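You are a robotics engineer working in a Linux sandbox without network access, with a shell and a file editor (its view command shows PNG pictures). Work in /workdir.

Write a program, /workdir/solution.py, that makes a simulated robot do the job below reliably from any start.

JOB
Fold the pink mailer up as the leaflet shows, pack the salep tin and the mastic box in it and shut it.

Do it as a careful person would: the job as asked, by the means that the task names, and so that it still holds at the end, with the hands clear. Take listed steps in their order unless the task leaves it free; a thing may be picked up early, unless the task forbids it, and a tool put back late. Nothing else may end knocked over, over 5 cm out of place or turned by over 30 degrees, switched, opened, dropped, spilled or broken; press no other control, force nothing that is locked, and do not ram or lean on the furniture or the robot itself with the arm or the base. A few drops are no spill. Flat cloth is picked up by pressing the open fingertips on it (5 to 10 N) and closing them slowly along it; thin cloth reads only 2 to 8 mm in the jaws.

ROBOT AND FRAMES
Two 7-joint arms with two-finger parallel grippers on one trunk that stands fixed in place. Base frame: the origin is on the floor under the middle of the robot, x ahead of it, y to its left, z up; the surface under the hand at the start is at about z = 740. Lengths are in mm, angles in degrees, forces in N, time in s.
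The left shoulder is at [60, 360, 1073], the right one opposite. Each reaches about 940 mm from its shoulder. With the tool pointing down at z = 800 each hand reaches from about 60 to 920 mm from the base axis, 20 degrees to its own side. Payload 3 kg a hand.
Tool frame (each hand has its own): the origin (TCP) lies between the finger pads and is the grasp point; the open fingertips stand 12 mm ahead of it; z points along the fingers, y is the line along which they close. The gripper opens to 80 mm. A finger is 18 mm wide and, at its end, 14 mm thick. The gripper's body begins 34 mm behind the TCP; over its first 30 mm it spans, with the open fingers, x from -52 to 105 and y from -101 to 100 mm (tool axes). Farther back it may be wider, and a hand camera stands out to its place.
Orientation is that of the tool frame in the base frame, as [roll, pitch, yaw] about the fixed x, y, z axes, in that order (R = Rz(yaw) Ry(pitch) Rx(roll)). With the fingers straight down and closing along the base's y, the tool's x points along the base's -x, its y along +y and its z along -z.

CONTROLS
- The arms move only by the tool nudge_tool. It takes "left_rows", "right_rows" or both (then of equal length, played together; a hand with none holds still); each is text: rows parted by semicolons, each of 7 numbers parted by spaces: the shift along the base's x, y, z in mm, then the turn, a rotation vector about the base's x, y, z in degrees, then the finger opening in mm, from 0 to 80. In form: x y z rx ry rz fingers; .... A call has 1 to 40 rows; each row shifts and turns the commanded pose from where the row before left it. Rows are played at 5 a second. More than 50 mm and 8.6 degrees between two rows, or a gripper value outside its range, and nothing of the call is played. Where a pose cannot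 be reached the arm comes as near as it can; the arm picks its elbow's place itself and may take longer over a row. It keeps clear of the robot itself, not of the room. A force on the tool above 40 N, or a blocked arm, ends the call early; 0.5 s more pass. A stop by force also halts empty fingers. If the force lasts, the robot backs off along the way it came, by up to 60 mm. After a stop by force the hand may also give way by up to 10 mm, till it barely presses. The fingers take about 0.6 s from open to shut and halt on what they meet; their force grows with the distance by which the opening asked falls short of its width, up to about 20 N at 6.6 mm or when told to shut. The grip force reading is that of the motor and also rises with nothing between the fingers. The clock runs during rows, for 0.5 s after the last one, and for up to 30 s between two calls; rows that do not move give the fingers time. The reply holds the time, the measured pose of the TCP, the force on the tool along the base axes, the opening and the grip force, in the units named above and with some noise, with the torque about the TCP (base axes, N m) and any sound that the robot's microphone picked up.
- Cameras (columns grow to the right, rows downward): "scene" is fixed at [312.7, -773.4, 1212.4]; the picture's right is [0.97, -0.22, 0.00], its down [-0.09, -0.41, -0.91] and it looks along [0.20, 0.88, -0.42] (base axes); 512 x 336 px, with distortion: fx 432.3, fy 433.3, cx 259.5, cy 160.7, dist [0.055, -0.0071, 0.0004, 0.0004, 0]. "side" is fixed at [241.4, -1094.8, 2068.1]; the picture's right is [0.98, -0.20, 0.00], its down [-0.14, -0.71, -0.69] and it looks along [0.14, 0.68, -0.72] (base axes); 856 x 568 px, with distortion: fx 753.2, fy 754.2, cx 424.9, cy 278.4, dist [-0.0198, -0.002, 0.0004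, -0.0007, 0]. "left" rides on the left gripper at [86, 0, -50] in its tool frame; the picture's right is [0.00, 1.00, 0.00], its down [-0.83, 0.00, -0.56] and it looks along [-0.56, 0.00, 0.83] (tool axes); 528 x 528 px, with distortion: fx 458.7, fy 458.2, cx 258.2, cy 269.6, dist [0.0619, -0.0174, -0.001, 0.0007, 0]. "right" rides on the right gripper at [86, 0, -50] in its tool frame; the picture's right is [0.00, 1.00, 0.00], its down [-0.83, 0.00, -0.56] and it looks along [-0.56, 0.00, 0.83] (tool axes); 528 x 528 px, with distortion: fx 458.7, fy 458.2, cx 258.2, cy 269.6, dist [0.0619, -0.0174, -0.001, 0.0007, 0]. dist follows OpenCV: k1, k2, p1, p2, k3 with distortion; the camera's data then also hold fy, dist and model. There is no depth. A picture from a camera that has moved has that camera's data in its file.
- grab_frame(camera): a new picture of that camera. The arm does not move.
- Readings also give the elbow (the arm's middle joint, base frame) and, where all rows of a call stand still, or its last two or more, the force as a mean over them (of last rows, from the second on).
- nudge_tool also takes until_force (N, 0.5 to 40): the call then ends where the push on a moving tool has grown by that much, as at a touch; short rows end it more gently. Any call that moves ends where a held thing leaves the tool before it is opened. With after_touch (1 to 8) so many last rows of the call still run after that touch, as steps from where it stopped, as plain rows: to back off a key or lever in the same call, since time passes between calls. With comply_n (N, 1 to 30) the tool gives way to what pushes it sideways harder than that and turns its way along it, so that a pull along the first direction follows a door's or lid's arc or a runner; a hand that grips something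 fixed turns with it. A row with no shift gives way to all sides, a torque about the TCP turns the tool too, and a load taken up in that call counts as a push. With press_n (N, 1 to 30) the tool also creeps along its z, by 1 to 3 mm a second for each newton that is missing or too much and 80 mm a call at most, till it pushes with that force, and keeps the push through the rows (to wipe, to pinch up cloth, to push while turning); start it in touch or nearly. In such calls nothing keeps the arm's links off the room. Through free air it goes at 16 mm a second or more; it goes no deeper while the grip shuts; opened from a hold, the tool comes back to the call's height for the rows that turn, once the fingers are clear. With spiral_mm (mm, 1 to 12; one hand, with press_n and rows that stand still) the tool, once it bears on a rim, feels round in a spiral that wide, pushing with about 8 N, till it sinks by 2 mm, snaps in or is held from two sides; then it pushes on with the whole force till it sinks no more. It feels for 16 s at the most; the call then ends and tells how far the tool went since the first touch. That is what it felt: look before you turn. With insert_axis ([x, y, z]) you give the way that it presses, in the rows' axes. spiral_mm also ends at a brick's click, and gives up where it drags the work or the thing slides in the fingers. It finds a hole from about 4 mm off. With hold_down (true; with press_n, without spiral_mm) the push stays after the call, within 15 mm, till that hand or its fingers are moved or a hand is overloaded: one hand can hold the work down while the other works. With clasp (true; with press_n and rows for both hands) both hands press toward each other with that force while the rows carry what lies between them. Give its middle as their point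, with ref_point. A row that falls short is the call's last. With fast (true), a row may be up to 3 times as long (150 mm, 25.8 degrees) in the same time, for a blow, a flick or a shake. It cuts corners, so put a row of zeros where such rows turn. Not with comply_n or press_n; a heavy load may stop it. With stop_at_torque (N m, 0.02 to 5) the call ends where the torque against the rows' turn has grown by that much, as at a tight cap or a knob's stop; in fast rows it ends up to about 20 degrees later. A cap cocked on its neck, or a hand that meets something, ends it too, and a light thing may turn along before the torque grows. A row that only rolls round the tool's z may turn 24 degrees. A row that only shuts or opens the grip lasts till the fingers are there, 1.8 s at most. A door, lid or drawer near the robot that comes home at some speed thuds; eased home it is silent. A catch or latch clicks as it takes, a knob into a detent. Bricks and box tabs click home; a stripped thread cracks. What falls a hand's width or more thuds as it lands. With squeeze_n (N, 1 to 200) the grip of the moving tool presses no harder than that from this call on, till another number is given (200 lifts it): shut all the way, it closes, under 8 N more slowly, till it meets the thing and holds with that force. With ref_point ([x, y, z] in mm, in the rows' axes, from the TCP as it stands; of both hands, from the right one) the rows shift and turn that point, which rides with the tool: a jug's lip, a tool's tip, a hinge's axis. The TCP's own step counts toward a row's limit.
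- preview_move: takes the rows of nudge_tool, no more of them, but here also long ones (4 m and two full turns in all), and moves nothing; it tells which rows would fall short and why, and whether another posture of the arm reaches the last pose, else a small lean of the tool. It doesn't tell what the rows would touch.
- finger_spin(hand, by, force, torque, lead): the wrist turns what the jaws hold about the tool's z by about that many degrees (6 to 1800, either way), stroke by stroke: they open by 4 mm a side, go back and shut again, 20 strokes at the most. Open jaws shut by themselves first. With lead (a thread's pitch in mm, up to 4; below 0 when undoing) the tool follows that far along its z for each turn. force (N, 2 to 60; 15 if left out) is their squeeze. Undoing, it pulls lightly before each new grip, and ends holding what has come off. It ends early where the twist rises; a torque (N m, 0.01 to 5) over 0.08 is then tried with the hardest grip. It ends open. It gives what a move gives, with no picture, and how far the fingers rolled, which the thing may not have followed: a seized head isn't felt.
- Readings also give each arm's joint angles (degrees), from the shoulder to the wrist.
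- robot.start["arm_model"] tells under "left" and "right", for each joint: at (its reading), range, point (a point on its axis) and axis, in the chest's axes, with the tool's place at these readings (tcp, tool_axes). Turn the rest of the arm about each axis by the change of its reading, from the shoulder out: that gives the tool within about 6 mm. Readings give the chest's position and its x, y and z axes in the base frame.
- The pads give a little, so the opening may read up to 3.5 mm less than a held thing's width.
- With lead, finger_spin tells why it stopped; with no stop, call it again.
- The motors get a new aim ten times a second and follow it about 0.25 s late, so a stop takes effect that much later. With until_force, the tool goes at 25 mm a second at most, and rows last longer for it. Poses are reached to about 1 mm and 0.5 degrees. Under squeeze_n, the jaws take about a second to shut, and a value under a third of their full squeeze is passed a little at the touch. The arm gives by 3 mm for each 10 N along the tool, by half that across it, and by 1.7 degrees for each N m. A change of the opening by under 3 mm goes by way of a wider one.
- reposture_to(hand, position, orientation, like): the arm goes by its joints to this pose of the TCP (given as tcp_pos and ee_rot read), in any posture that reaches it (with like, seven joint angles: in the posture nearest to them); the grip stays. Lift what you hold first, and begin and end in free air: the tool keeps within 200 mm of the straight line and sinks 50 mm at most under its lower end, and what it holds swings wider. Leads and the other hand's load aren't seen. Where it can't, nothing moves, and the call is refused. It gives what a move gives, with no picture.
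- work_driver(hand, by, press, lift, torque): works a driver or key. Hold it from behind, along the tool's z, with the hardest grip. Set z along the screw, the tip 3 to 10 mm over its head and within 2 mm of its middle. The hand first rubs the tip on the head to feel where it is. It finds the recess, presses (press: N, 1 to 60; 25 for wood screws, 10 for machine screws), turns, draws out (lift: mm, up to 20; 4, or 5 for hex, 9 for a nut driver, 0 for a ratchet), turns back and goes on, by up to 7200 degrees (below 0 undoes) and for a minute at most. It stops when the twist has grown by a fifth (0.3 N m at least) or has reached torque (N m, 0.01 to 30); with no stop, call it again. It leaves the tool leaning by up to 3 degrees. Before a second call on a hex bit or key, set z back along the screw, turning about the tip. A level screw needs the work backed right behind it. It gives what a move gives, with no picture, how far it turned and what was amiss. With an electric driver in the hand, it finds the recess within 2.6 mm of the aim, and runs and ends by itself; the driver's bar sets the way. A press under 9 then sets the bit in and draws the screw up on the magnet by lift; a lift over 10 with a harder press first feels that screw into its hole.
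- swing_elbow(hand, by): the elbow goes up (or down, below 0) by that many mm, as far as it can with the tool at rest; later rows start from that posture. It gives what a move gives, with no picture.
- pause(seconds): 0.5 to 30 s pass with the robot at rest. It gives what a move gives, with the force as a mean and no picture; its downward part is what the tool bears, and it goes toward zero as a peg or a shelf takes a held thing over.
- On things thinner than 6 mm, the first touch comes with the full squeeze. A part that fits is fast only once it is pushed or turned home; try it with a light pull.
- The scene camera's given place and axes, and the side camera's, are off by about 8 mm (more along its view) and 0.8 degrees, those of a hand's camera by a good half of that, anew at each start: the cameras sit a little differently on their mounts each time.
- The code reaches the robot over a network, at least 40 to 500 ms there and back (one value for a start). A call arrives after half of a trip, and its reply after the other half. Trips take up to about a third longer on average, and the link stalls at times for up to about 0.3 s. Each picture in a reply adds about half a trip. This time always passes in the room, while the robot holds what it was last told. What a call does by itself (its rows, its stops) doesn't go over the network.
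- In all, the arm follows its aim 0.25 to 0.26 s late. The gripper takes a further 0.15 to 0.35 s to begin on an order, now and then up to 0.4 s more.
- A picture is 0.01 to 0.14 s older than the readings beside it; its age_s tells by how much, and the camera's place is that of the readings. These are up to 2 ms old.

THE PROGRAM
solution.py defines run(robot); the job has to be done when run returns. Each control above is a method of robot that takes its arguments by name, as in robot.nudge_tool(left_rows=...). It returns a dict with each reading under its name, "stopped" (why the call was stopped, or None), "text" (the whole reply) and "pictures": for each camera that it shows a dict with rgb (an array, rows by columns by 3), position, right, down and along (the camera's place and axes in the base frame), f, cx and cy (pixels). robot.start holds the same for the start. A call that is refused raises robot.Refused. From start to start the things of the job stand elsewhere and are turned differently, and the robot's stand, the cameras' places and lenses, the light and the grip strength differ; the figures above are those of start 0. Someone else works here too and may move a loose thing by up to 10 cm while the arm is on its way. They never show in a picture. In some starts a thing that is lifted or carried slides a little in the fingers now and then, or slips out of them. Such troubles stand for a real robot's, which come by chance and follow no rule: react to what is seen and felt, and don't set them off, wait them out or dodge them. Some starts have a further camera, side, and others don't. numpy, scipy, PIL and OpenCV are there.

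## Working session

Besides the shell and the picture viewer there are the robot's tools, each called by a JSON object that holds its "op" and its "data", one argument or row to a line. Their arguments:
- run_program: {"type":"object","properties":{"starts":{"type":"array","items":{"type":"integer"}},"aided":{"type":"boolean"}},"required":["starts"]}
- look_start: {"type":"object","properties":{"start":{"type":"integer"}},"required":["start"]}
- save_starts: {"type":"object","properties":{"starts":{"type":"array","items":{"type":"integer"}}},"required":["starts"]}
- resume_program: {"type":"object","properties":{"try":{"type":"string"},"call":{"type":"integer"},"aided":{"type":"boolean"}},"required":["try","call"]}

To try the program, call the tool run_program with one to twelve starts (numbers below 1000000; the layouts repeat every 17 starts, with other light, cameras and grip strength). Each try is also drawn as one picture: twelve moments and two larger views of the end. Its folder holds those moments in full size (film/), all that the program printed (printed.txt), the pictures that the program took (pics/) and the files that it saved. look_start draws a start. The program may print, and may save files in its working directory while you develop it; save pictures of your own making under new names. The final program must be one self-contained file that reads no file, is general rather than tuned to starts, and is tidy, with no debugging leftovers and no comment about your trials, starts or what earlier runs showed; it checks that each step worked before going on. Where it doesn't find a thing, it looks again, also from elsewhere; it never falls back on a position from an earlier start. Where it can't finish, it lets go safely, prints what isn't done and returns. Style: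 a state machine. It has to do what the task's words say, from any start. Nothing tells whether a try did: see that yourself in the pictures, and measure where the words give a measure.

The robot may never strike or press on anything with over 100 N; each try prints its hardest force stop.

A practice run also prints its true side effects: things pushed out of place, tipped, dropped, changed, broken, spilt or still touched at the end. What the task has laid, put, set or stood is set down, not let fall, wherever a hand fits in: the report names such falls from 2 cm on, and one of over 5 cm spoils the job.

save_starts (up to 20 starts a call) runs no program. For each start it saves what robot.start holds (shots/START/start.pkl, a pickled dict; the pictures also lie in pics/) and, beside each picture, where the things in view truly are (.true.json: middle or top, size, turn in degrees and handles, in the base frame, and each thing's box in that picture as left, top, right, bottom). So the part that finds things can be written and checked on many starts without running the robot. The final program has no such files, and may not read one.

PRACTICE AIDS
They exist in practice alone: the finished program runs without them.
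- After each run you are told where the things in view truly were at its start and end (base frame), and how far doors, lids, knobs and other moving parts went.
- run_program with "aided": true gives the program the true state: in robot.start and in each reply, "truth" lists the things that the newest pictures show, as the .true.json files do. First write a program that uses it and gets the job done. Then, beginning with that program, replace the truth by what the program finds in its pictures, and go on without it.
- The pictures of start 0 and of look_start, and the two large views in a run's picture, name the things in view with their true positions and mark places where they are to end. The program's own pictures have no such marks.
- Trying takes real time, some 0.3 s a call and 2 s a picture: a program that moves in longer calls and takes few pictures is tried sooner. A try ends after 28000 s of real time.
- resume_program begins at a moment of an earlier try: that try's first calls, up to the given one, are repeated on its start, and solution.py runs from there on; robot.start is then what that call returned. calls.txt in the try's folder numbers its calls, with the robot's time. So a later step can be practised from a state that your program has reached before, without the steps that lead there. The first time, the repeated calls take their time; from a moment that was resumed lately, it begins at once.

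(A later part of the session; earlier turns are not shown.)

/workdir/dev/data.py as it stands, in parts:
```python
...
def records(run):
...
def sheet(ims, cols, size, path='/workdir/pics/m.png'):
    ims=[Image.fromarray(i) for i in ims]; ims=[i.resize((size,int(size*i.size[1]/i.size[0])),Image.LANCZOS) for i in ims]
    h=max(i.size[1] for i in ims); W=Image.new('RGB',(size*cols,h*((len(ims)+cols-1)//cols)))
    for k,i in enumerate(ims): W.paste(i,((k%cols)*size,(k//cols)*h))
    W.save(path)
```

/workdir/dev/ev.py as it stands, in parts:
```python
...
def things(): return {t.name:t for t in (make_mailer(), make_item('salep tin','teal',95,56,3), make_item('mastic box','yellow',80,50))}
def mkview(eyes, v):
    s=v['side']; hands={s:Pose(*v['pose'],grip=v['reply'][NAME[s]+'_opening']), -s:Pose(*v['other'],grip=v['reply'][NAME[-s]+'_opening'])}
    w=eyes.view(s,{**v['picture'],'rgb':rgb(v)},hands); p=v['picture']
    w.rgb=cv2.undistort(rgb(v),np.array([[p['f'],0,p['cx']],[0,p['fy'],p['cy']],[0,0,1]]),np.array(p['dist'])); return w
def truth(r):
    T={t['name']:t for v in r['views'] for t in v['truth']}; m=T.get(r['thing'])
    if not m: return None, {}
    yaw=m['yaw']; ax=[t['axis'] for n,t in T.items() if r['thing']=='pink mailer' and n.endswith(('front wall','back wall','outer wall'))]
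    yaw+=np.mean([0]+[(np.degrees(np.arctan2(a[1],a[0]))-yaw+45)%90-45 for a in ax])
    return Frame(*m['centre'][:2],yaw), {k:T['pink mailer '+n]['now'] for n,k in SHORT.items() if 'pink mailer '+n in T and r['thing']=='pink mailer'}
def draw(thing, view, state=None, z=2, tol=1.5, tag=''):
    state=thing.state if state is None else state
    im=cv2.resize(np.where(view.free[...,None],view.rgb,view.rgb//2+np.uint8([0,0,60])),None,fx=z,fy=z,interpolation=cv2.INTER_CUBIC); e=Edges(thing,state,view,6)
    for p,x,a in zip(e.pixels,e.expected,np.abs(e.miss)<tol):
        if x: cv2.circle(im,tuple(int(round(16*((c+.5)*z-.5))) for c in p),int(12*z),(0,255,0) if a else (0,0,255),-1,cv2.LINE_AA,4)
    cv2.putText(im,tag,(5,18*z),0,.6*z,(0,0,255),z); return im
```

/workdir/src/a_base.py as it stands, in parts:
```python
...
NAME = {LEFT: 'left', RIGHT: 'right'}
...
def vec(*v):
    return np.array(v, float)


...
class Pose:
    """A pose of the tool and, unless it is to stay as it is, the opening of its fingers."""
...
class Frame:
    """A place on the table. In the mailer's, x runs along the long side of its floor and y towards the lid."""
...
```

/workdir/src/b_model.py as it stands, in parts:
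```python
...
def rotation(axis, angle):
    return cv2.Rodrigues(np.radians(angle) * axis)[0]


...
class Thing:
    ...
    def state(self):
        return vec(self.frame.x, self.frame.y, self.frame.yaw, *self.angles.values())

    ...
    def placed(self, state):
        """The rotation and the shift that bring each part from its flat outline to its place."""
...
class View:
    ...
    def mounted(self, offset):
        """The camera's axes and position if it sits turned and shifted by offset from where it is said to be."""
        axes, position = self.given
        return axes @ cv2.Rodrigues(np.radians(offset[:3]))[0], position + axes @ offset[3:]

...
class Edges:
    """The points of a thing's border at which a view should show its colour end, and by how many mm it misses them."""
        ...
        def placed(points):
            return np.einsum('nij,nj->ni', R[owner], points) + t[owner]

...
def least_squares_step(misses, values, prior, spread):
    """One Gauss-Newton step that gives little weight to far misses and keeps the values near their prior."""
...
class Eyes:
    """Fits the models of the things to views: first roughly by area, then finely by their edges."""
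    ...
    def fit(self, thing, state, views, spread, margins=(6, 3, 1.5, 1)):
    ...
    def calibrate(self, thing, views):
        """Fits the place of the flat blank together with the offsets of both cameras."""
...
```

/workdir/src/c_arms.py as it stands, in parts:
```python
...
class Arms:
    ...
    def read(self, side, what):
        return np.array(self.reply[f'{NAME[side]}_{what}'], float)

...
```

```bash
cd /workdir; python3 - <<'EOF'
exec(open('/workdir/dev/ev.py').read())
R=records('055_start13'); r=[r for r in R if r['kind']=='calibrate'][0]; eyes=Eyes(); m=things()['pink mailer']; f,_=truth(r); m.frame=Frame(f.x+5,f.y-4,f.yaw+2)
V=[mkview(eyes,v) for v in r['views']]; ok=eyes.calibrate(m,V)
for v,w in zip(V,r['views']):
    e=Edges(m,m.state,v,5); k=np.isfinite(e.miss); print(v.side, np.round(w['pose'][0],1), np.round(w['pose'][1:],2), np.round(v.given[1],1), 'rms %.2f'%np.sqrt(np.mean(e.miss[k]**2)), np.round(eyes.fit(m,m.state,[v],vec(30,30,30,*[0]*16))[:3]-m.state[:3],2), np.round(w['reply'][NAME[v.side]+'_joint angles']), w['picture']['age_s'])
    P=Pose(*w['pose']); print('      cam in tool', np.round(P.R.inv().apply(v.given[1]-P.p),2), np.round(P.R.inv().apply(v.given[0][:,2]),4), np.round(P.R.inv().apply(v.given[0][:,0]),4))
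sheet([draw(m,V[0]),draw(m,V[4])],2,900)
EOF
```

```text
-1 [516.6 144.7 968.4] [164.4  -0.    0.2] [ 433.7  168.6 1018.6] rms 1.30 [ 1.97  1.19 -0.11] [ 11.   1.  14. 134.   0.  45.  10.] 0.103
      cam in tool [ 86.27   0.55 -50.2 ] [-5.627e-01 -8.000e-04  8.266e-01] [-1.1e-03  1.0e+00  2.0e-04]
1 [ 517.5 -195.7  969.1] [-165.3   -0.2   -0.2] [ 434.3 -219.  1018.5] rms 0.67 [ 0.2  -0.57  0.04] [ 33.  -2. -14. 138.  -1.  44.   5.] 0.124
      cam in tool [ 86.22  -1.25 -49.71] [-5.625e-01  3.000e-04  8.268e-01] [7.e-04 1.e+00 1.e-04]
-1 [587.1 144.2 908.3] [89.5 15.2  0.2] [588.1 214.7 979.6] rms 0.45 [ 0.11 -0.    0.06] [ 11.  20.  16. 117. -24.  53. -49.] 0.108
      cam in tool [ 86.73   0.21 -50.32] [-0.5619  0.001   0.8272] [ 0.      1.     -0.0012]
1 [ 586.3 -196.1  909. ] [-90.3  14.8   0. ] [ 586.4 -267.6  979.6] rms 0.30 [ 0.02  0.05 -0.02] [ 36.  17. -16. 122. -13.  48. -60.] 0.128
      cam in tool [ 87.16  -0.47 -49.99] [-0.5622 -0.0016  0.827 ] [-2.5e-03  1.0e+00  2.0e-04]
-1 [656.6 144.3 969. ] [19.6 -0.2  0.1] [ 738.1  173.6 1019.1] rms 0.95 [-1.22  0.8   0.01] [  -6.   23.   29.  106.  -14.   55. -132.] 0.102
      cam in tool [ 86.43  -0.35 -50.4 ] [-5.609e-01  5.000e-04  8.279e-01] [-7.e-04  1.e+00 -1.e-03]
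1 [ 657.5 -195.4  968.9] [-20.3  -0.    0. ] [ 738.7 -226.9 1019. ] rms 0.58 [-0.29 -0.57 -0.  ] [  18.   18.   -2.  110.    1.   52. -145.] 0.119
      cam in tool [ 87.09   1.37 -50.1 ] [-5.609e-01 -7.000e-04  8.279e-01] [-2.e-03  1.e+00 -4.e-04]
-1 [587.5 144.1 969.1] [89.6  0.3 -0.1] [ 588.2  230.8 1019.5] rms 0.34 [ 0.16  0.05 -0.01] [  1.  12.  22. 121.  -6.  49. -64.] 0.115
      cam in tool [ 86.97   0.18 -49.95] [-5.624e-01  4.000e-04  8.268e-01] [ 1.e-04  1.e+00 -4.e-04]
1 [ 587.5 -196.   969.1] [-90.3   0.1   0.2] [ 587.5 -283.  1019. ] rms 0.38 [ 0.03 -0.11 -0.  ] [ 25.   8.  -8. 125.   1.  47. -73.] 0.122
      cam in tool [ 87.09  -0.63 -49.75] [-5.627e-01  1.000e-04  8.267e-01] [1.1e-03 1.0e+00 7.0e-04]
```

View /workdir/pics/m.png

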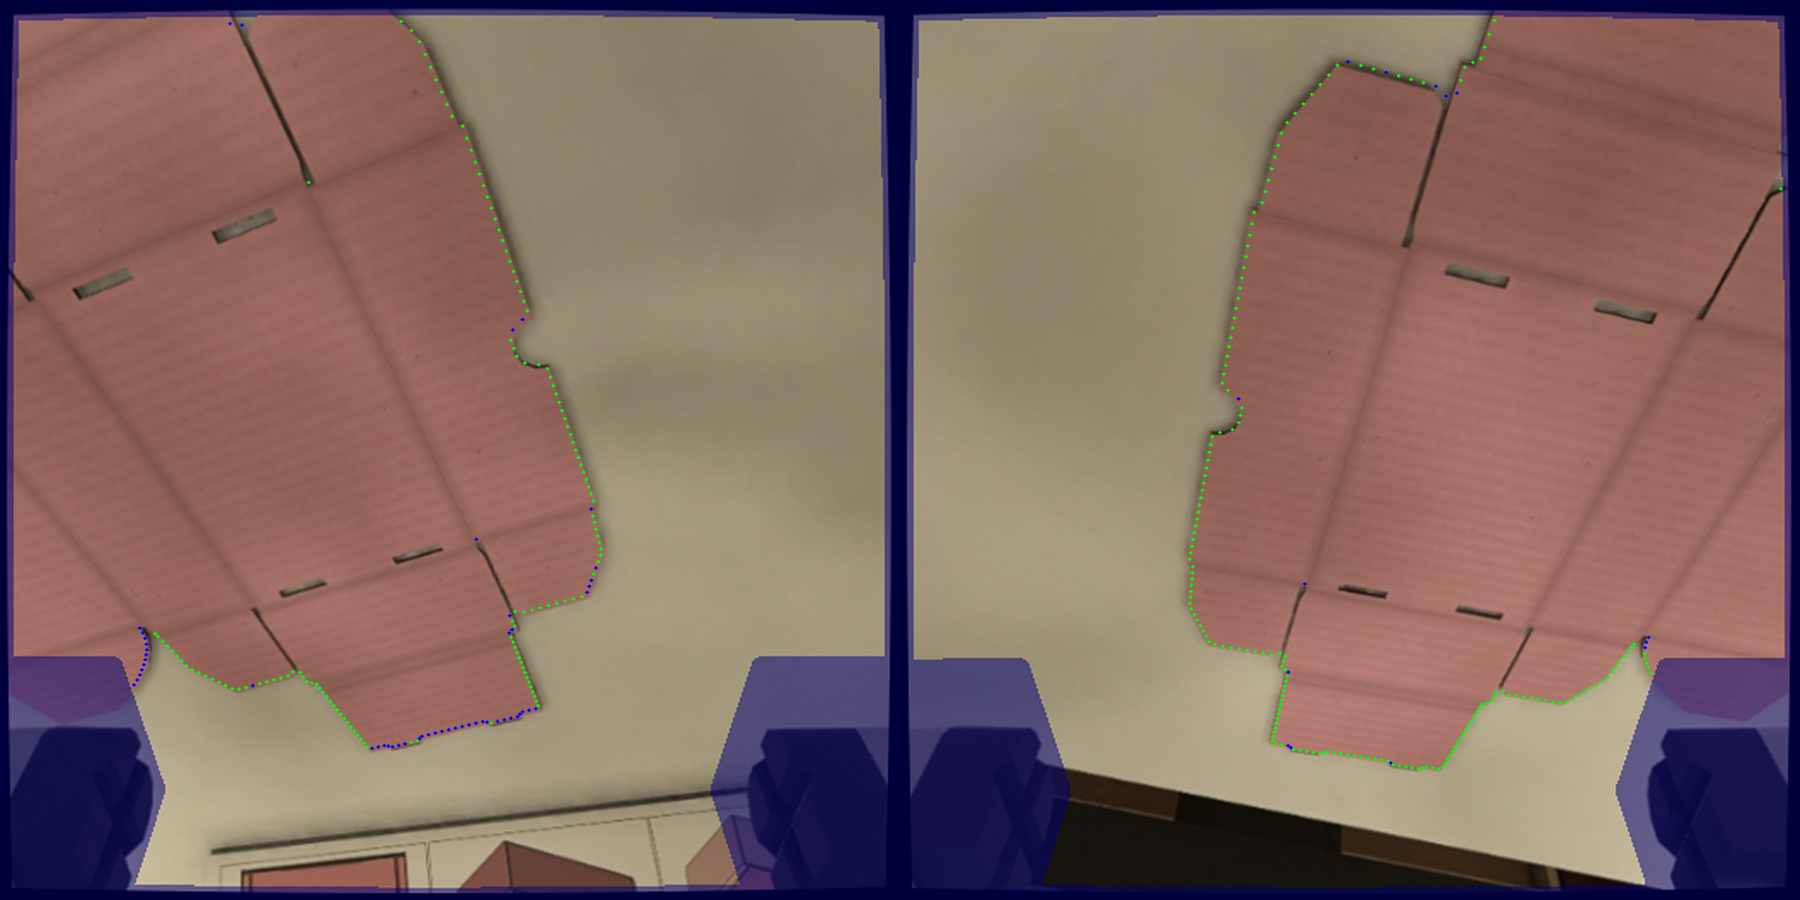

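```bash
cd /workdir; cat > dev/v6.py <<'EOF'
exec(open('/workdir/dev/ev.py').read())
for run in ('055_start15','055_start4','055_start2','055_start13'):
  R=records(run); r=[r for r in R if r['kind']=='calibrate'][0]; f,_=truth(r)
  for mode in ('plain','focal','arm','both'):
    eyes=Eyes(); m=things()['pink mailer']; m.frame=Frame(f.x+5,f.y-4,f.yaw+2)
    V=[mkview(eyes,v) for v in r['views']]; eyes.calibrate(m,V); state=m.state
    for v in V: v.f0=v.focal.copy(); v.c0=v.centre.copy(); del v.__dict__['free']; v.maps={}
    values=vec(*state[:3],*eyes.offsets[-1],*eyes.offsets[1],*[0]*9); prior=values.copy(); prior[3:]=0
    e=1e-3; spread=vec(30,30,30,*[1,1,1,6,6,6]*2,*([2,5,5]*2 if mode in ('focal','both') else [e]*6),*([5,5,1] if mode in ('arm','both') else [e]*3))
    def cam(v,values):
        k=(v.side+1)//2; v.focal=v.f0*(1+values[15+3*k]/100); v.centre=v.c0+values[16+3*k:18+3*k]
        A,p=v.mounted(values[3+6*k:9+6*k]); Q=rotation(vec(0,0,1),v.side*values[23]/2); c=vec(*state[:2],0)
        return Q@A,c+Q@(p-c)+v.side*vec(*values[21:23],0)/2
    for reach in (4,3,2,2,2):
        E=[Edges(m,state,v,reach) for v in V]
        def misses(values):
            state[:3]=values[:3]; pl=m.placed(state); return np.concatenate([e.misses(pl,cam(e.view,values)) for e in E])
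        for _ in range(2): values=least_squares_step(misses,values,prior,spread)
        res=misses(values)
        for v in V: v.axes,v.position=cam(v,values)
    print(run,'%-5s'%mode,'n',len(res),'mad %.3f'%np.mean(np.abs(res)),np.round(values[:3]-[f.x,f.y,f.yaw],2),np.round(values[3:15],1),np.round(values[15:],2))
EOF
python3 dev/v6.py | tr -s ' \n' ' ' | sed 's/055_/\n/g'
```

```text
start15 plain n 1640 mad 0.354 [ 0.29 -0.42 0.12] [-0.1 0.2 -0.4 1.9 3.7 2.9 -0.3 0.4 0.1 -0.1 7.2 -0.4] [-0. -0. 0. -0. -0. 0. -0. 0. -0.] 
start15 focal n 1640 mad 0.339 [ 0.32 -0.45 0.13] [-0.2 0.2 -0.4 1.9 4.3 4. -0.3 0.3 0.1 -0.3 7.4 0.8] [-0.39 -0.08 1.81 -0.38 -1.21 -0.18 -0. 0. -0. ] 
start15 arm n 1649 mad 0.234 [ 0.51 -0.33 -0.14] [-0.1 0. -0.1 2.9 3.1 2.4 -0.4 0.2 0.2 0.5 6.5 -0.2] [-0. 0. 0. -0. -0. 0. -1.01 1.24 -0.18] 
start15 both n 1649 mad 0.228 [ 0.51 -0.33 -0.12] [-0.1 0. -0.2 2.9 3.3 3.3 -0.4 0.1 0.2 0.1 6.5 0.1] [-0.29 0.2 0.21 -0.11 -1.46 -0.24 -0.94 1.24 -0.17] 
start4 plain n 1690 mad 0.301 [-0.26 0.82 0.29] [ 0.5 0.5 -0.5 2.1 1.1 2.6 -0.1 0.2 -0.4 -1.4 -3.2 -8.7] [-0. -0. -0. -0. 0. 0. -0. 0. 0.] 
start4 focal n 1689 mad 0.296 [-0.31 0.83 0.29] [ 0.6 0.3 -0.4 1.7 1. 3.1 -0.1 0.4 -0.4 -1.1 -3.1 -8.2] [-0.16 -1.92 -0.81 -0.17 1.71 -0.09 -0. 0. 0. ] 
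start4 arm n 1689 mad 0.279 [-1.08 0.88 -0.23] [ 0.5 0.2 -0. 3.7 0.9 2.6 -0.1 -0.1 0. 0.3 -3.3 -8.8] [ 0. -0. -0. -0. 0. 0. -2.62 0.18 -0.07] 
start4 both n 1690 mad 0.273 [-1.09 0.88 -0.22] [ 0.6 0. -0. 3.3 0.8 3. -0.1 0. 0. 0.5 -3.2 -8.2] [-0.12 -1.72 -1.28 -0.19 1.43 -0.21 -2.53 0.19 -0.05] 
start2 plain n 1563 mad 0.365 [ 0.08 -0.36 -0.2 ] [ 0.2 -0.1 0.4 -1.5 7.3 2.3 0.2 -0.5 0.3 5.7 2.9 -3.2] [-0. 0. 0. -0. -0. -0. 0. 0. -0.] 
start2 focal n 1561 mad 0.351 [ 0.11 -0.37 -0.21] [-0. 0. 0.4 -1.5 7.9 2.8 0.4 -0.5 0.3 5.7 3.1 -1.5] [-0.21 0.85 2.44 -0.55 -0.01 -1.06 0. 0. -0. ] 
start2 arm n 1598 mad 0.276 [-0.58 -0.17 0. ] [ 0.2 -0.1 0.4 -1.5 6.7 1.7 0.2 -0.2 -0.1 4.5 2.5 -3.2] [-0. -0. 0. 0. -0. -0. 1.89 1.31 -0.43] 
start2 both n 1598 mad 0.274 [-0.57 -0.17 -0.01] [ 0.1 -0.1 0.4 -1.5 6.9 1.9 0.3 -0.3 -0. 4.5 2.3 -2.7] [-0.08 -0.12 0.87 -0.14 -0.22 -1.08 1.84 1.3 -0.43] 
start13 plain n 1700 mad 0.447 [ 0.55 -0.95 -0.02] [ 0.2 0.1 -0.1 -1.3 -0.3 -0.1 -0. 0. 0.5 6. -7.4 -0.5] [-0. -0. 0. -0. -0. -0. 0. 0. 0.] 
start13 focal n 1700 mad 0.439 [ 0.6 -0.95 -0.03] [-0. 0. -0.1 -1.4 0.4 -0.4 0.1 -0. 0.5 5.9 -7.2 0.8] [-0.02 -1.1 2.89 -0.45 -0.47 -1.13 0. 0. 0. ] 
start13 arm n 1726 mad 0.243 [ 0.61 -0.47 -0.13] [ 0.2 0.1 0. -1.1 -1.4 -1.2 -0.1 0. 0.5 6. -8. -0.5] [-0. 0. 0. 0. -0. -0. 0.03 2.08 -0.2 ] 
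start13 both n 1728 mad 0.239 [ 0.63 -0.48 -0.15] [ 0.1 0. 0.1 -1. -1.3 -2.4 0.1 0. 0.5 6. -8.1 0.1] [ 0.35 -0.05 1.52 -0.2 -0.11 -1.52 -0.03 2.09 -0.22] 
```

```bash
cd /workdir; wc -l src/*.py; cat src/a_base.py src/b_model.py
```

```text
  123 src/a_base.py
  426 src/b_model.py
  142 src/c_arms.py
  699 src/d_job.py
 1390 total
"""Folds the pink mailer up, packs the salep tin and the mastic box in it and shuts the lid.

Lengths are in mm, angles in degrees, forces in N. The hand cameras find everything: a jointed model of each
thing is fitted to its coloured outline. A state machine runs the steps and looks at the result of each.
"""
import re
from collections import Counter
from dataclasses import dataclass, field, replace
from functools import cached_property
from itertools import product

import cv2
import numpy as np
from scipy.spatial.transform import Rotation

TABLE = 740.0
LEFT, RIGHT = -1, 1
NAME = {LEFT: 'left', RIGHT: 'right'}


class Setback(Exception):
    """A step did not come off."""


def require(condition, otherwise):
    if not condition:
        raise Setback(otherwise)


# ---------------------------------------------------------------------------------------------- geometry

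def vec(*v):
    return np.array(v, float)


def sin(a):
    return np.sin(np.radians(a))


def cos(a):
    return np.cos(np.radians(a))


def heading(x, y):
    return np.degrees(np.arctan2(y, x))


def wrap(a, middle=0.0):
    return (a - middle + 180) % 360 - 180 + middle


def sweep(start, end, steps):
    return np.linspace(start, end, steps + 1)[1:]


UPRIGHT = Rotation.from_euler('x', 180, degrees=True)


def attitude(az, lean, tilt):
    """The camera's side of the hand faces az; the fingers point towards it by lean and to its left by tilt."""
    return Rotation.from_euler('ZYX', [az, -lean, tilt], degrees=True) * UPRIGHT


@dataclass(frozen=True)
class Pose:
    """A pose of the tool and, unless it is to stay as it is, the opening of its fingers."""
    p: np.ndarray
    az: float
    lean: float = 0.0
    tilt: float = 0.0
    grip: float = None

    @property
    def R(self):
        return attitude(self.az, self.lean, self.tilt)

    def moved(self, d):
        return replace(self, p=self.p + d)

    def up(self, dz):
        return self.moved(vec(0, 0, dz))

    def drawn_back(self, d):
        return self.moved(self.R.apply([0, 0, -d]))

    def opened(self, grip):
        return replace(self, grip=grip)

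    def flipped(self):
        """The same places for the fingers, with the camera on the other side."""
        return replace(self, az=self.az + 180, lean=-self.lean, tilt=-self.tilt)


@dataclass(frozen=True)
class Frame:
    """A place on the table. In the mailer's, x runs along the long side of its floor and y towards the lid."""
    x: float
    y: float
    yaw: float

    def along(self, x, y, z=0.0):
        return vec(x * cos(self.yaw) - y * sin(self.yaw), x * sin(self.yaw) + y * cos(self.yaw), z)

    def point(self, x, y, z=0.0):
        return vec(self.x, self.y, TABLE) + self.along(x, y, z)

    def local(self, p):
        return Frame(0, 0, -self.yaw).along(*(p - vec(self.x, self.y, TABLE)))

    def turned(self, by):
        return replace(self, yaw=self.yaw + by)

    def towards(self, other, k):
        return Frame(self.x + k * (other.x - self.x), self.y + k * (other.y - self.y),
                     self.yaw + k * wrap(other.yaw - self.yaw))

    def pose(self, side, at, az, lean=0.0, tilt=0.0, grip=None, ref=(0, 0, 0)):
        """The pose that brings the tool's point ref to at; written for the right, mirrored for the left."""
        pose = Pose(self.point(side * at[0], at[1], at[2]), self.yaw + (az if side == RIGHT else 180 - az),
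                    lean, side * tilt, grip)
        return pose.moved(-pose.R.apply(vec(ref[0], side * ref[1], ref[2])))


# ---------------------------------------------------------------------------------------------- the things

CARD = 3.0
SKIN = CARD / 2
HALF_X, HALF_Y = 88.3, 56.6
FRONT, BACK, LID, TUCK = 57.6, 57.8, 109.8, 51.3
SIDE, ROLL, STRIP = 58.1, 6.7, 120.2
EAR_X, WING_X = 85.0, 77.0
ITEM_HEIGHT = 17.0
GRIP_HEIGHT = 17.0


def rotation(axis, angle):
    return cv2.Rodrigues(np.radians(angle) * axis)[0]


class Part:
    """A flat piece of a thing: its outline as it lies on the table, and the crease by which it hangs on its parent."""

    def __init__(self, outline, parent=None, crease=(0, 0), bulge=0.0):
        self.outline = np.array(outline, np.float32)
        if cv2.contourArea(self.outline, True) < 0:
            self.outline = self.outline[::-1].copy()
        self.parent, self.bulge = parent, bulge
        self.crease = vec(*crease, 0)
        self.axis = np.cross(np.sign(self.crease), (0, 0, 1))
        self.corner = self.outline.min(0) - 2
        self.raster = np.zeros(np.ceil(2 * (self.outline.max(0) + 2 - self.corner)).astype(int)[::-1], np.uint8)
        cv2.fillPoly(self.raster, [np.round(2 * (self.outline - self.corner)).astype(np.int32)], 1)

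    def contains(self, points):
        column, row = np.clip(np.round(2 * (points - self.corner)), 0, np.array(self.raster.shape[::-1]) - 1).astype(int).T
        return self.raster[row, column] > 0

    def border(self):
        """Points along the outline, each with its outward direction."""
        for a, b in zip(self.outline, np.roll(self.outline, -1, 0)):
            length = np.linalg.norm(b - a)
            n = round(length / 4)
            for i in range(n):
                yield *(a + (b - a) * (i + 0.5) / n), 0, (b - a)[1] / length, (a - b)[0] / length, 0


class Thing:
    """A thing made of parts, and what is known of its place and of the angles of its creases."""

    def __init__(self, name, tint, width, thickness, parts):
        self.name, self.tint, self.width, self.thickness, self.parts = name, tint, width, thickness, parts
        self.frame, self.floor = None, 0.0
        self.angles = {hinge: 0.0 for hinge in list(parts)[1:]}
        self.loose, self.hints = {}, {}
        border = np.array([(i, *point) for i, part in enumerate(parts.values()) for point in part.border()])
        self.owner, self.border, self.outward = border[:, 0].astype(int), border[:, 1:4], border[:, 4:]
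        neighbour = np.array([[cv2.pointPolygonTest(part.outline, tuple(point[:2]), False) > 0 for part in parts.values()]
                              for point in self.border + 0.3 * self.outward])
        self.creased = neighbour.any(1)
        self.cut = ~self.creased & (thickness == CARD)
        bulges = np.array([part.bulge for part in parts.values()])
        self.bulge = self.creased * bulges[np.maximum(self.owner, neighbour.argmax(1))]

    @property
    def side(self):
        return LEFT if self.frame.y > 0 else RIGHT

    @property
    def flat_corners(self):
        return cv2.convexHull(np.vstack([part.outline for part in self.parts.values()]))[:, 0]

    @property
    def state(self):
        return vec(self.frame.x, self.frame.y, self.frame.yaw, *self.angles.values())

    def adopt(self, state):
        self.frame = Frame(*state[:3])
        self.angles = dict(zip(self.angles, state[3:]))
        self.loose, self.hints = {}, {}

    def expect(self, loose, hints=None):
        """Notes the angles that some creases are about to be folded to, and where others will go along with that."""
        self.loose, self.hints = loose, hints or {}

    def placed(self, state):
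        """The rotation and the shift that bring each part from its flat outline to its place."""
        places = {'floor': (rotation(vec(0, 0, 1), state[2]), vec(*state[:2], TABLE + self.floor + self.thickness / 2))}
        for hinge, angle in zip(self.angles, state[3:]):
            part = self.parts[hinge]
            R, t = places[part.parent]
            turned = R @ rotation(part.axis, angle)
            places[hinge] = turned, t + (R - turned) @ part.crease
        return tuple(np.array(column) for column in zip(*places.values()))


def both_sides(*right_half):
    return list(right_half) + [(-x, y) for x, y in right_half[::-1]]


def make_mailer():
    front, lid, tuck = -HALF_Y - FRONT, HALF_Y + BACK, HALF_Y + BACK + LID
    roll, end = HALF_X + SIDE, HALF_X + STRIP
    notch = [(11 * sin(a), front + 11 * cos(a)) for a in range(90, 0, -30)]
    rounding = [(49.3 + 23 * cos(a), tuck + TUCK - 23 + 23 * sin(a)) for a in np.linspace(0, 90, 6)]
    parts = {'floor': Part(both_sides((HALF_X, -HALF_Y), (HALF_X, HALF_Y))),
             'front': Part(both_sides((EAR_X, -HALF_Y), (EAR_X, front), *notch), 'floor', (0, -HALF_Y)),
             'back': Part(both_sides((EAR_X, HALF_Y), (EAR_X, lid)), 'floor', (0, HALF_Y)),
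             'lid': Part(both_sides((WING_X, lid), (WING_X, tuck)), 'back', (0, lid), 0.8),
             'tuck': Part(both_sides((72.3, tuck), *rounding), 'lid', (0, tuck), 0.8)}
    ear = np.array([(EAR_X, 58.7), (133, 58.7), (137, 62.7), (137, 96), (113, 110), (EAR_X, 112.2)])
    wing = np.array([(WING_X, 117), (84, 118), (92, 121.5), (101, 128.7), (110, 138.4), (118, 149.7), (125.6, 164), (125.6, 200.4), (WING_X, 217)])
    inner = [(roll + ROLL, 53.3), (end, 50.3), (end, 39), (end + 2.8, 39), (end + 2.8, 20), (end, 20)]
    for side in NAME:
        def strip(*far_half):
            return [(side * x, y) for x, y in far_half] + [(side * x, -y) for x, y in far_half[::-1]]

        parts.update({
            ('front ear', side): Part(ear * (side, -1), 'front', (side * EAR_X, 0), 0.8),
            ('back ear', side): Part(ear * (side, 1), 'back', (side * EAR_X, 0), 0.8),
            ('wing', side): Part(wing * (side, 1), 'lid', (side * WING_X, 0)),
            ('outer', side): Part(strip((HALF_X, 57.5), (roll, 57.5)), 'floor', (side * HALF_X, 0)),
            ('top', side): Part(strip((roll, 53.5), (roll + ROLL, 53.3)), ('outer', side), (side * roll, 0), 1.1),
            ('inner', side): Part(strip(*inner), ('top', side), (side * (roll + ROLL), 0), 1.1)})
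    return Thing('pink mailer', 'pink', 2 * HALF_Y, CARD, parts)


def make_item(name, tint, length, width, rounding=0.0):
    x, y = length / 2 - rounding, width / 2 - rounding / 3
    return Thing(name, tint, width, ITEM_HEIGHT, {'floor': Part(both_sides((x, -y), (x, y)))})


# ---------------------------------------------------------------------------------------------- eyes

COARSE = 4
FINGER_BOX = ((-13, 13), (-1, 28), (-34, 14))
HAND_BOXES = (((-25, 25), (-105, 105), (-100, -32)), ((-56, 108), (-22, 22), (-100, -44)), ((-50, 50), (-60, 60), (-260, -100)))


def disc(size):
    return cv2.getStructuringElement(cv2.MORPH_ELLIPSE, (size, size))


def grown(mask, size):
    return cv2.dilate(mask.astype(np.uint8), disc(size)) > 0


def sample(image, points):
    points = points.astype(np.float32).reshape(len(points), -1, 2)
    return cv2.remap(image, points[..., 0], points[..., 1], cv2.INTER_LINEAR)


class View:
    """A picture of a hand camera, freed of distortion and sorted into the colours of the three things."""

    def __init__(self, side, picture, hands):
        self.side, self.hands = side, hands
        self.focal, self.centre = vec(picture['f'], picture['fy']), vec(picture['cx'], picture['cy'])
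        self.given = np.array([picture[axis] for axis in ('right', 'down', 'along')]).T, np.array(picture['position'])
        self.axes, self.position = self.given
        K = np.array([[picture['f'], 0, picture['cx']], [0, picture['fy'], picture['cy']], [0, 0, 1]])
        rgb, dist = np.asarray(picture['rgb'], np.float32), np.array(picture['dist'], float)
        self.in_picture = cv2.undistort(np.ones(rgb.shape[:2], np.float32), K, dist) > 0.99
        red, green, blue = cv2.split(np.log(cv2.GaussianBlur(cv2.undistort(rgb, K, dist), (0, 0), 0.7) + 8))
        r, b = red - green, blue - green
        self.colours = {'pink': (r > 0.23) & (r + 1.5 * b > 0.03) & (b < 0.05),
                        'teal': (r < -0.2) & (b < 0), 'yellow': (b < -0.66) & (r < 0.5)}
        self.maps = {}

    def mounted(self, offset):
        """The camera's axes and position if it sits turned and shifted by offset from where it is said to be."""
        axes, position = self.given
        return axes @ cv2.Rodrigues(np.radians(offset[:3]))[0], position + axes @ offset[3:]

    def project(self, points, camera=None):
        axes, position = camera or (self.axes, self.position)
        seen = (points - position) @ axes
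        return self.centre + self.focal * seen[..., :2] / np.maximum(seen[..., 2:], 10)

    def rays(self, pixels):
        return np.insert((pixels - self.centre) / self.focal, 2, 1, axis=-1) @ self.axes.T

    def on_table(self, pixel, height):
        ray = self.rays(pixel)
        return self.position + ray * (TABLE + height - self.position[2]) / min(ray[2], -0.1)

    def paint(self, canvas, points, scale=1):
        corners = np.clip((self.project(points) + 0.5) / scale - 0.5, -2000, 2000)
        cv2.fillConvexPoly(canvas, cv2.convexHull((16 * corners).astype(np.int32)), 1, shift=4)

    @cached_property
    def free(self):
        """Where the picture is not hidden by a hand."""
        hidden = np.zeros(self.in_picture.shape, np.uint8)
        for side, hand in self.hands.items():
            finger = np.array(list(product(*FINGER_BOX))) + (0, hand.grip / 2, 0)
            others = [np.array(list(product(*box))) for box in HAND_BOXES] if side != self.side else []
            for corners in [finger, finger * (1, -1, 1)] + others:
                self.paint(hidden, hand.p + hand.R.apply(corners))
        return ~grown((hidden > 0) | ~self.in_picture, 7)

    def map(self, tint):
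        """The picture as +1 on the colour and -1 off it, where that can be told, and the same at a small size."""
        if tint not in self.maps:
            mask, known = self.colours[tint].astype(np.uint8), self.free
            if tint == 'pink':
                known = known & ~grown(self.colours['teal'] | self.colours['yellow'], 9)
            else:
                mask = cv2.morphologyEx(cv2.morphologyEx(mask, cv2.MORPH_OPEN, disc(2)), cv2.MORPH_CLOSE, disc(9))
                for contour in cv2.findContours(mask, cv2.RETR_EXTERNAL, cv2.CHAIN_APPROX_SIMPLE)[0]:
                    cv2.fillConvexPoly(mask, cv2.convexHull(contour), 1)
            signed = (2.0 * mask - 1).astype(np.float32)
            small = cv2.resize(np.where(known, signed, mask).astype(np.float32), None, fx=1 / COARSE, fy=1 / COARSE,
                               interpolation=cv2.INTER_AREA)
            self.maps[tint] = cv2.GaussianBlur(signed, (0, 0), 0.8), known.astype(np.float32), small
        return self.maps[tint]


class Edges:
    """The points of a thing's border at which a view should show its colour end, and by how many mm it misses them."""

    def __init__(self, thing, state, view, reach):
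        R, t = thing.placed(state)
        owner, border, outward = thing.owner, thing.border, thing.outward
        eye = np.einsum('kji,kj->ki', R, view.position - t)
        sight = eye[owner] - border
        distance, beyond, above = np.linalg.norm(sight, axis=1), (sight * outward).sum(1), sight[:, 2]
        face = np.outer(np.sign(above), (0, 0, thing.thickness / 2))
        local = border + face * np.select([thing.creased, thing.cut | (beyond < 0)], [0, 1], -1)[:, None]

        def placed(points):
            return np.einsum('nij,nj->ni', R[owner], points) + t[owner]

        def shift_to(points):
            return view.project(placed(points)) - pixels

        pixels = view.project(placed(local))
        scale = view.focal[0] / np.maximum((placed(local) - view.position) @ view.axes[:, 2], 10)
        normal = shift_to(local + np.cross(outward, (0, 0, 1)))[:, ::-1] * (1, -1)
        normal *= (np.sign((shift_to(local + outward) * normal).sum(1)) / (np.linalg.norm(normal, axis=1) + 1e-9))[:, None]
        cut_shows = thing.cut & ((shift_to(border - face) * normal).sum(1) > 2)
        millimetre = normal * scale[:, None]

        behind = np.full(len(owner), np.inf)
        for probe in (1.0, 3.0):
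            rays = view.rays(pixels + probe * millimetre)
            rays /= np.linalg.norm(rays, axis=1, keepdims=True)
            for i, part in enumerate(thing.parts.values()):
                along = rays @ R[i]
                depth = -eye[i, 2] / (along[:, 2] + 1e-9)
                hit = (depth > 0) & (owner != i) & part.contains(eye[i, :2] + depth[:, None] * along[:, :2])
                behind[hit] = np.minimum(behind, depth)[hit]
        signed, known, _ = view.map(thing.tint)
        self.expected = ((np.isinf(behind) | cut_shows & (behind > distance + 10))
                         & (np.abs(above) > 0.06 * distance) & (sample(known, pixels)[:, 0] > 0.9))

        steps = np.arange(-reach, reach + 0.1, 0.5)
        start = pixels + thing.bulge[:, None] * millimetre
        profile = sample(signed, start[:, None] + steps[:, None] * millimetre[:, None])
        before, after = profile[:, :-1], profile[:, 1:]
        ends = np.where((before > 0) & (after <= 0), steps[:-1] + 0.5 * before / (np.abs(before - after) + 1e-9), np.inf)
        self.miss = np.where(self.expected, ends[np.arange(len(ends)), np.abs(ends).argmin(1)], np.inf)
        found = np.isfinite(self.miss)
        self.view, self.owner, self.local = view, owner[found], local[found]
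        self.target = pixels[found] + self.miss[found, None] * millimetre[found]
        self.gauge = normal[found] / scale[found, None]
        self.pixels = start

    def misses(self, places, camera=None):
        R, t = places
        points = np.einsum('nij,nj->ni', R[self.owner], self.local) + t[self.owner]
        return ((self.view.project(points, camera) - self.target) * self.gauge).sum(1)


def cover(thing, state, views):
    """By how many small pixels the thing, in that state, covers more of its colour than of anything else."""
    lift = vec(0, 0, thing.thickness / 2)
    solids = []
    for part, R, t in zip(thing.parts.values(), *thing.placed(state)):
        middle = part.outline @ R[:, :2].T + t
        solids.append(np.vstack([middle + R @ lift, middle - R @ lift]) if thing.thickness > CARD else middle)
    total = 0.0
    for view in views:
        small = view.map(thing.tint)[2]
        canvas = np.zeros(small.shape, np.float32)
        for solid in solids:
            view.paint(canvas, solid, COARSE)
        total += np.vdot(canvas, small)
    return total


def climb(score, state, indices, steps):
    """Changes one entry of the state at a time, by ever smaller steps, for as long as the score grows."""
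    best = score(state)
    for step in steps:
        for _ in range(8):
            before = best
            for i, change in product(indices, (step, -step)):
                trial = state + np.eye(len(state))[i] * change / (2 if i == 2 else 1)
                value = score(trial)
                if value > best:
                    state, best = trial, value
            if best == before:
                break
    return state


def least_squares_step(misses, values, prior, spread):
    """One Gauss-Newton step that gives little weight to far misses and keeps the values near their prior."""
    now = misses(values)
    if len(now) < 8:
        return values
    slopes = np.array([misses(values + 0.01 * unit) - now for unit in np.eye(len(values))]).T / 0.01
    weights = 0.5 / (1 + (now / max(0.7, 1.5 * np.median(np.abs(now)))) ** 2)
    matrix = slopes.T @ (slopes * weights[:, None]) + np.diag(spread ** -2.0)
    return values - np.linalg.solve(matrix, slopes.T @ (weights * now) + (values - prior) / spread ** 2)


class Eyes:
    """Fits the models of the things to views: first roughly by area, then finely by their edges."""

    def __init__(self):
        self.offsets = {side: np.zeros(6) for side in NAME}
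        self.tolerance = 12.0

    def view(self, side, picture, hands):
        view = View(side, picture, hands)
        view.axes, view.position = view.mounted(self.offsets[side])
        return view

    def fit(self, thing, state, views, spread, margins=(6, 3, 1.5, 1)):
        free, prior, state = spread > 0, state, state.copy()
        for margin in margins:
            edges = [Edges(thing, state, view, self.tolerance + margin) for view in views]

            def misses(values):
                state[free] = values
                places = thing.placed(state)
                return np.concatenate([edge.misses(places) for edge in edges])

            for _ in range(2):
                state[free] = least_squares_step(misses, state[free], prior[free], spread[free])
        return state

    def agreement(self, thing, state, views):
        """How many of the border's points are where the views show them, and how many should be."""
        edges = [Edges(thing, state, view, self.tolerance) for view in views]
        return sum(len(edge.owner) for edge in edges), sum(edge.expected.sum() for edge in edges)

    def accept(self, thing, state, views, least):
        """Takes the state as true if the views bear out most of its border, and at least this share of all."""
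        agreeing, expected = self.agreement(thing, state, views)
        self.quality = agreeing, expected
        if agreeing < max(0.65 * expected, least * np.sum(~thing.creased)):
            return False
        thing.adopt(state)
        return True

    def blobs(self, thing, views):
        """The places of the largest patches of the thing's colour."""
        for view in views:
            _, _, stats, centres = cv2.connectedComponentsWithStats((view.map(thing.tint)[2] > 0).astype(np.uint8))
            for k in np.argsort(-stats[1:, cv2.CC_STAT_AREA])[:2] + 1:
                if stats[k, cv2.CC_STAT_AREA] > 20:
                    yield view.on_table(COARSE * (centres[k] + 0.5), thing.floor + thing.thickness)

    def find(self, thing, views):
        """Searches the views for a thing that lies flat on the table, wherever that is."""
        def score(state):
            return cover(thing, state, views)

        thing.floor = 0.0
        flat, middle = np.zeros(len(thing.angles)), thing.flat_corners.mean(0)
        guesses = [climb(score, vec(*(spot - Frame(0, 0, yaw).along(*middle))[:2], yaw, *flat), range(3), (30,))
                   for spot in self.blobs(thing, views) for yaw in range(0, 360 if thing.angles else 180, 30)]
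        if not guesses:
            return False
        state = max((climb(score, guess, range(3), (16, 8, 4, 2)) for guess in sorted(guesses, key=score)[-4:]), key=score)
        return self.accept(thing, self.fit(thing, state, views, vec(30, 30, 30, *flat)), views, 0.5)

    def follow(self, thing, views):
        """Measures a thing that is near where it was, with the creases that have been worked on at any angle."""
        old = thing.state
        new = vec(*old[:3], *{**thing.angles, **thing.hints, **thing.loose}.values())
        loose = [3 + i for i, hinge in enumerate(thing.angles) if hinge in thing.loose]

        def score(state):
            return cover(thing, state, views) - 0.1 * np.abs(state - new).sum()

        def support(state):
            agreeing, expected = self.agreement(thing, state, views)
            return 3 * agreeing - expected - 0.2 * np.abs(state - new)[3:].sum()

        state = climb(score, new, range(3), (16, 8, 4))
        if loose:
            state = max((vec(*state[:3], *(old + k * (new - old))[3:]) for k in np.linspace(0, 1, 6)), key=score)
        state = climb(score, state, [0, 1, 2] + loose, (12, 6, 3, 1.5))
        R, t = thing.placed(state)
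        lying = (R[1:, 2, 2] > cos(1)) & (t[1:, 2] < t[0, 2] + 1)
        spread = vec(30, 30, 30, *np.where(lying, 0, 1.5))
        spread[loose] = 6
        state = self.fit(thing, state, views, spread)
        for i in set(loose) - {2 + list(thing.parts).index(part.parent or 'floor') for part in thing.parts.values()}:
            state = max((state + change * np.eye(len(state))[i] for change in range(-30, 16, 3)), key=support)
        return self.accept(thing, self.fit(thing, state, views, spread, (1, 1)), views, 0.15)

    def calibrate(self, thing, views):
        """Fits the place of the flat blank together with the offsets of both cameras."""
        state = vec(*thing.state[:3], *np.zeros(len(thing.angles)))
        state = climb(lambda trial: cover(thing, trial, views), state, range(3), (16, 8, 4, 2))
        values = prior = vec(*state[:3], *np.zeros(12))
        spread = vec(30, 30, 30, *[1, 1, 1, 6, 6, 6] * 2)
        for reach in (14, 12, 8, 5, 3, 2, 2):
            edges = [Edges(thing, state, view, reach) for view in views]

            def misses(values):
                state[:3] = values[:3]
                self.offsets = dict(zip(NAME, values[3:].reshape(2, 6)))
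                places = thing.placed(state)
                return np.concatenate([e.misses(places, e.view.mounted(self.offsets[e.view.side])) for e in edges])

            for _ in range(2):
                values = least_squares_step(misses, values, prior, spread)
            misses(values)
            for view in views:
                view.axes, view.position = view.mounted(self.offsets[view.side])
        self.tolerance = 1.5
        return self.accept(thing, state, views, 1.0)
```

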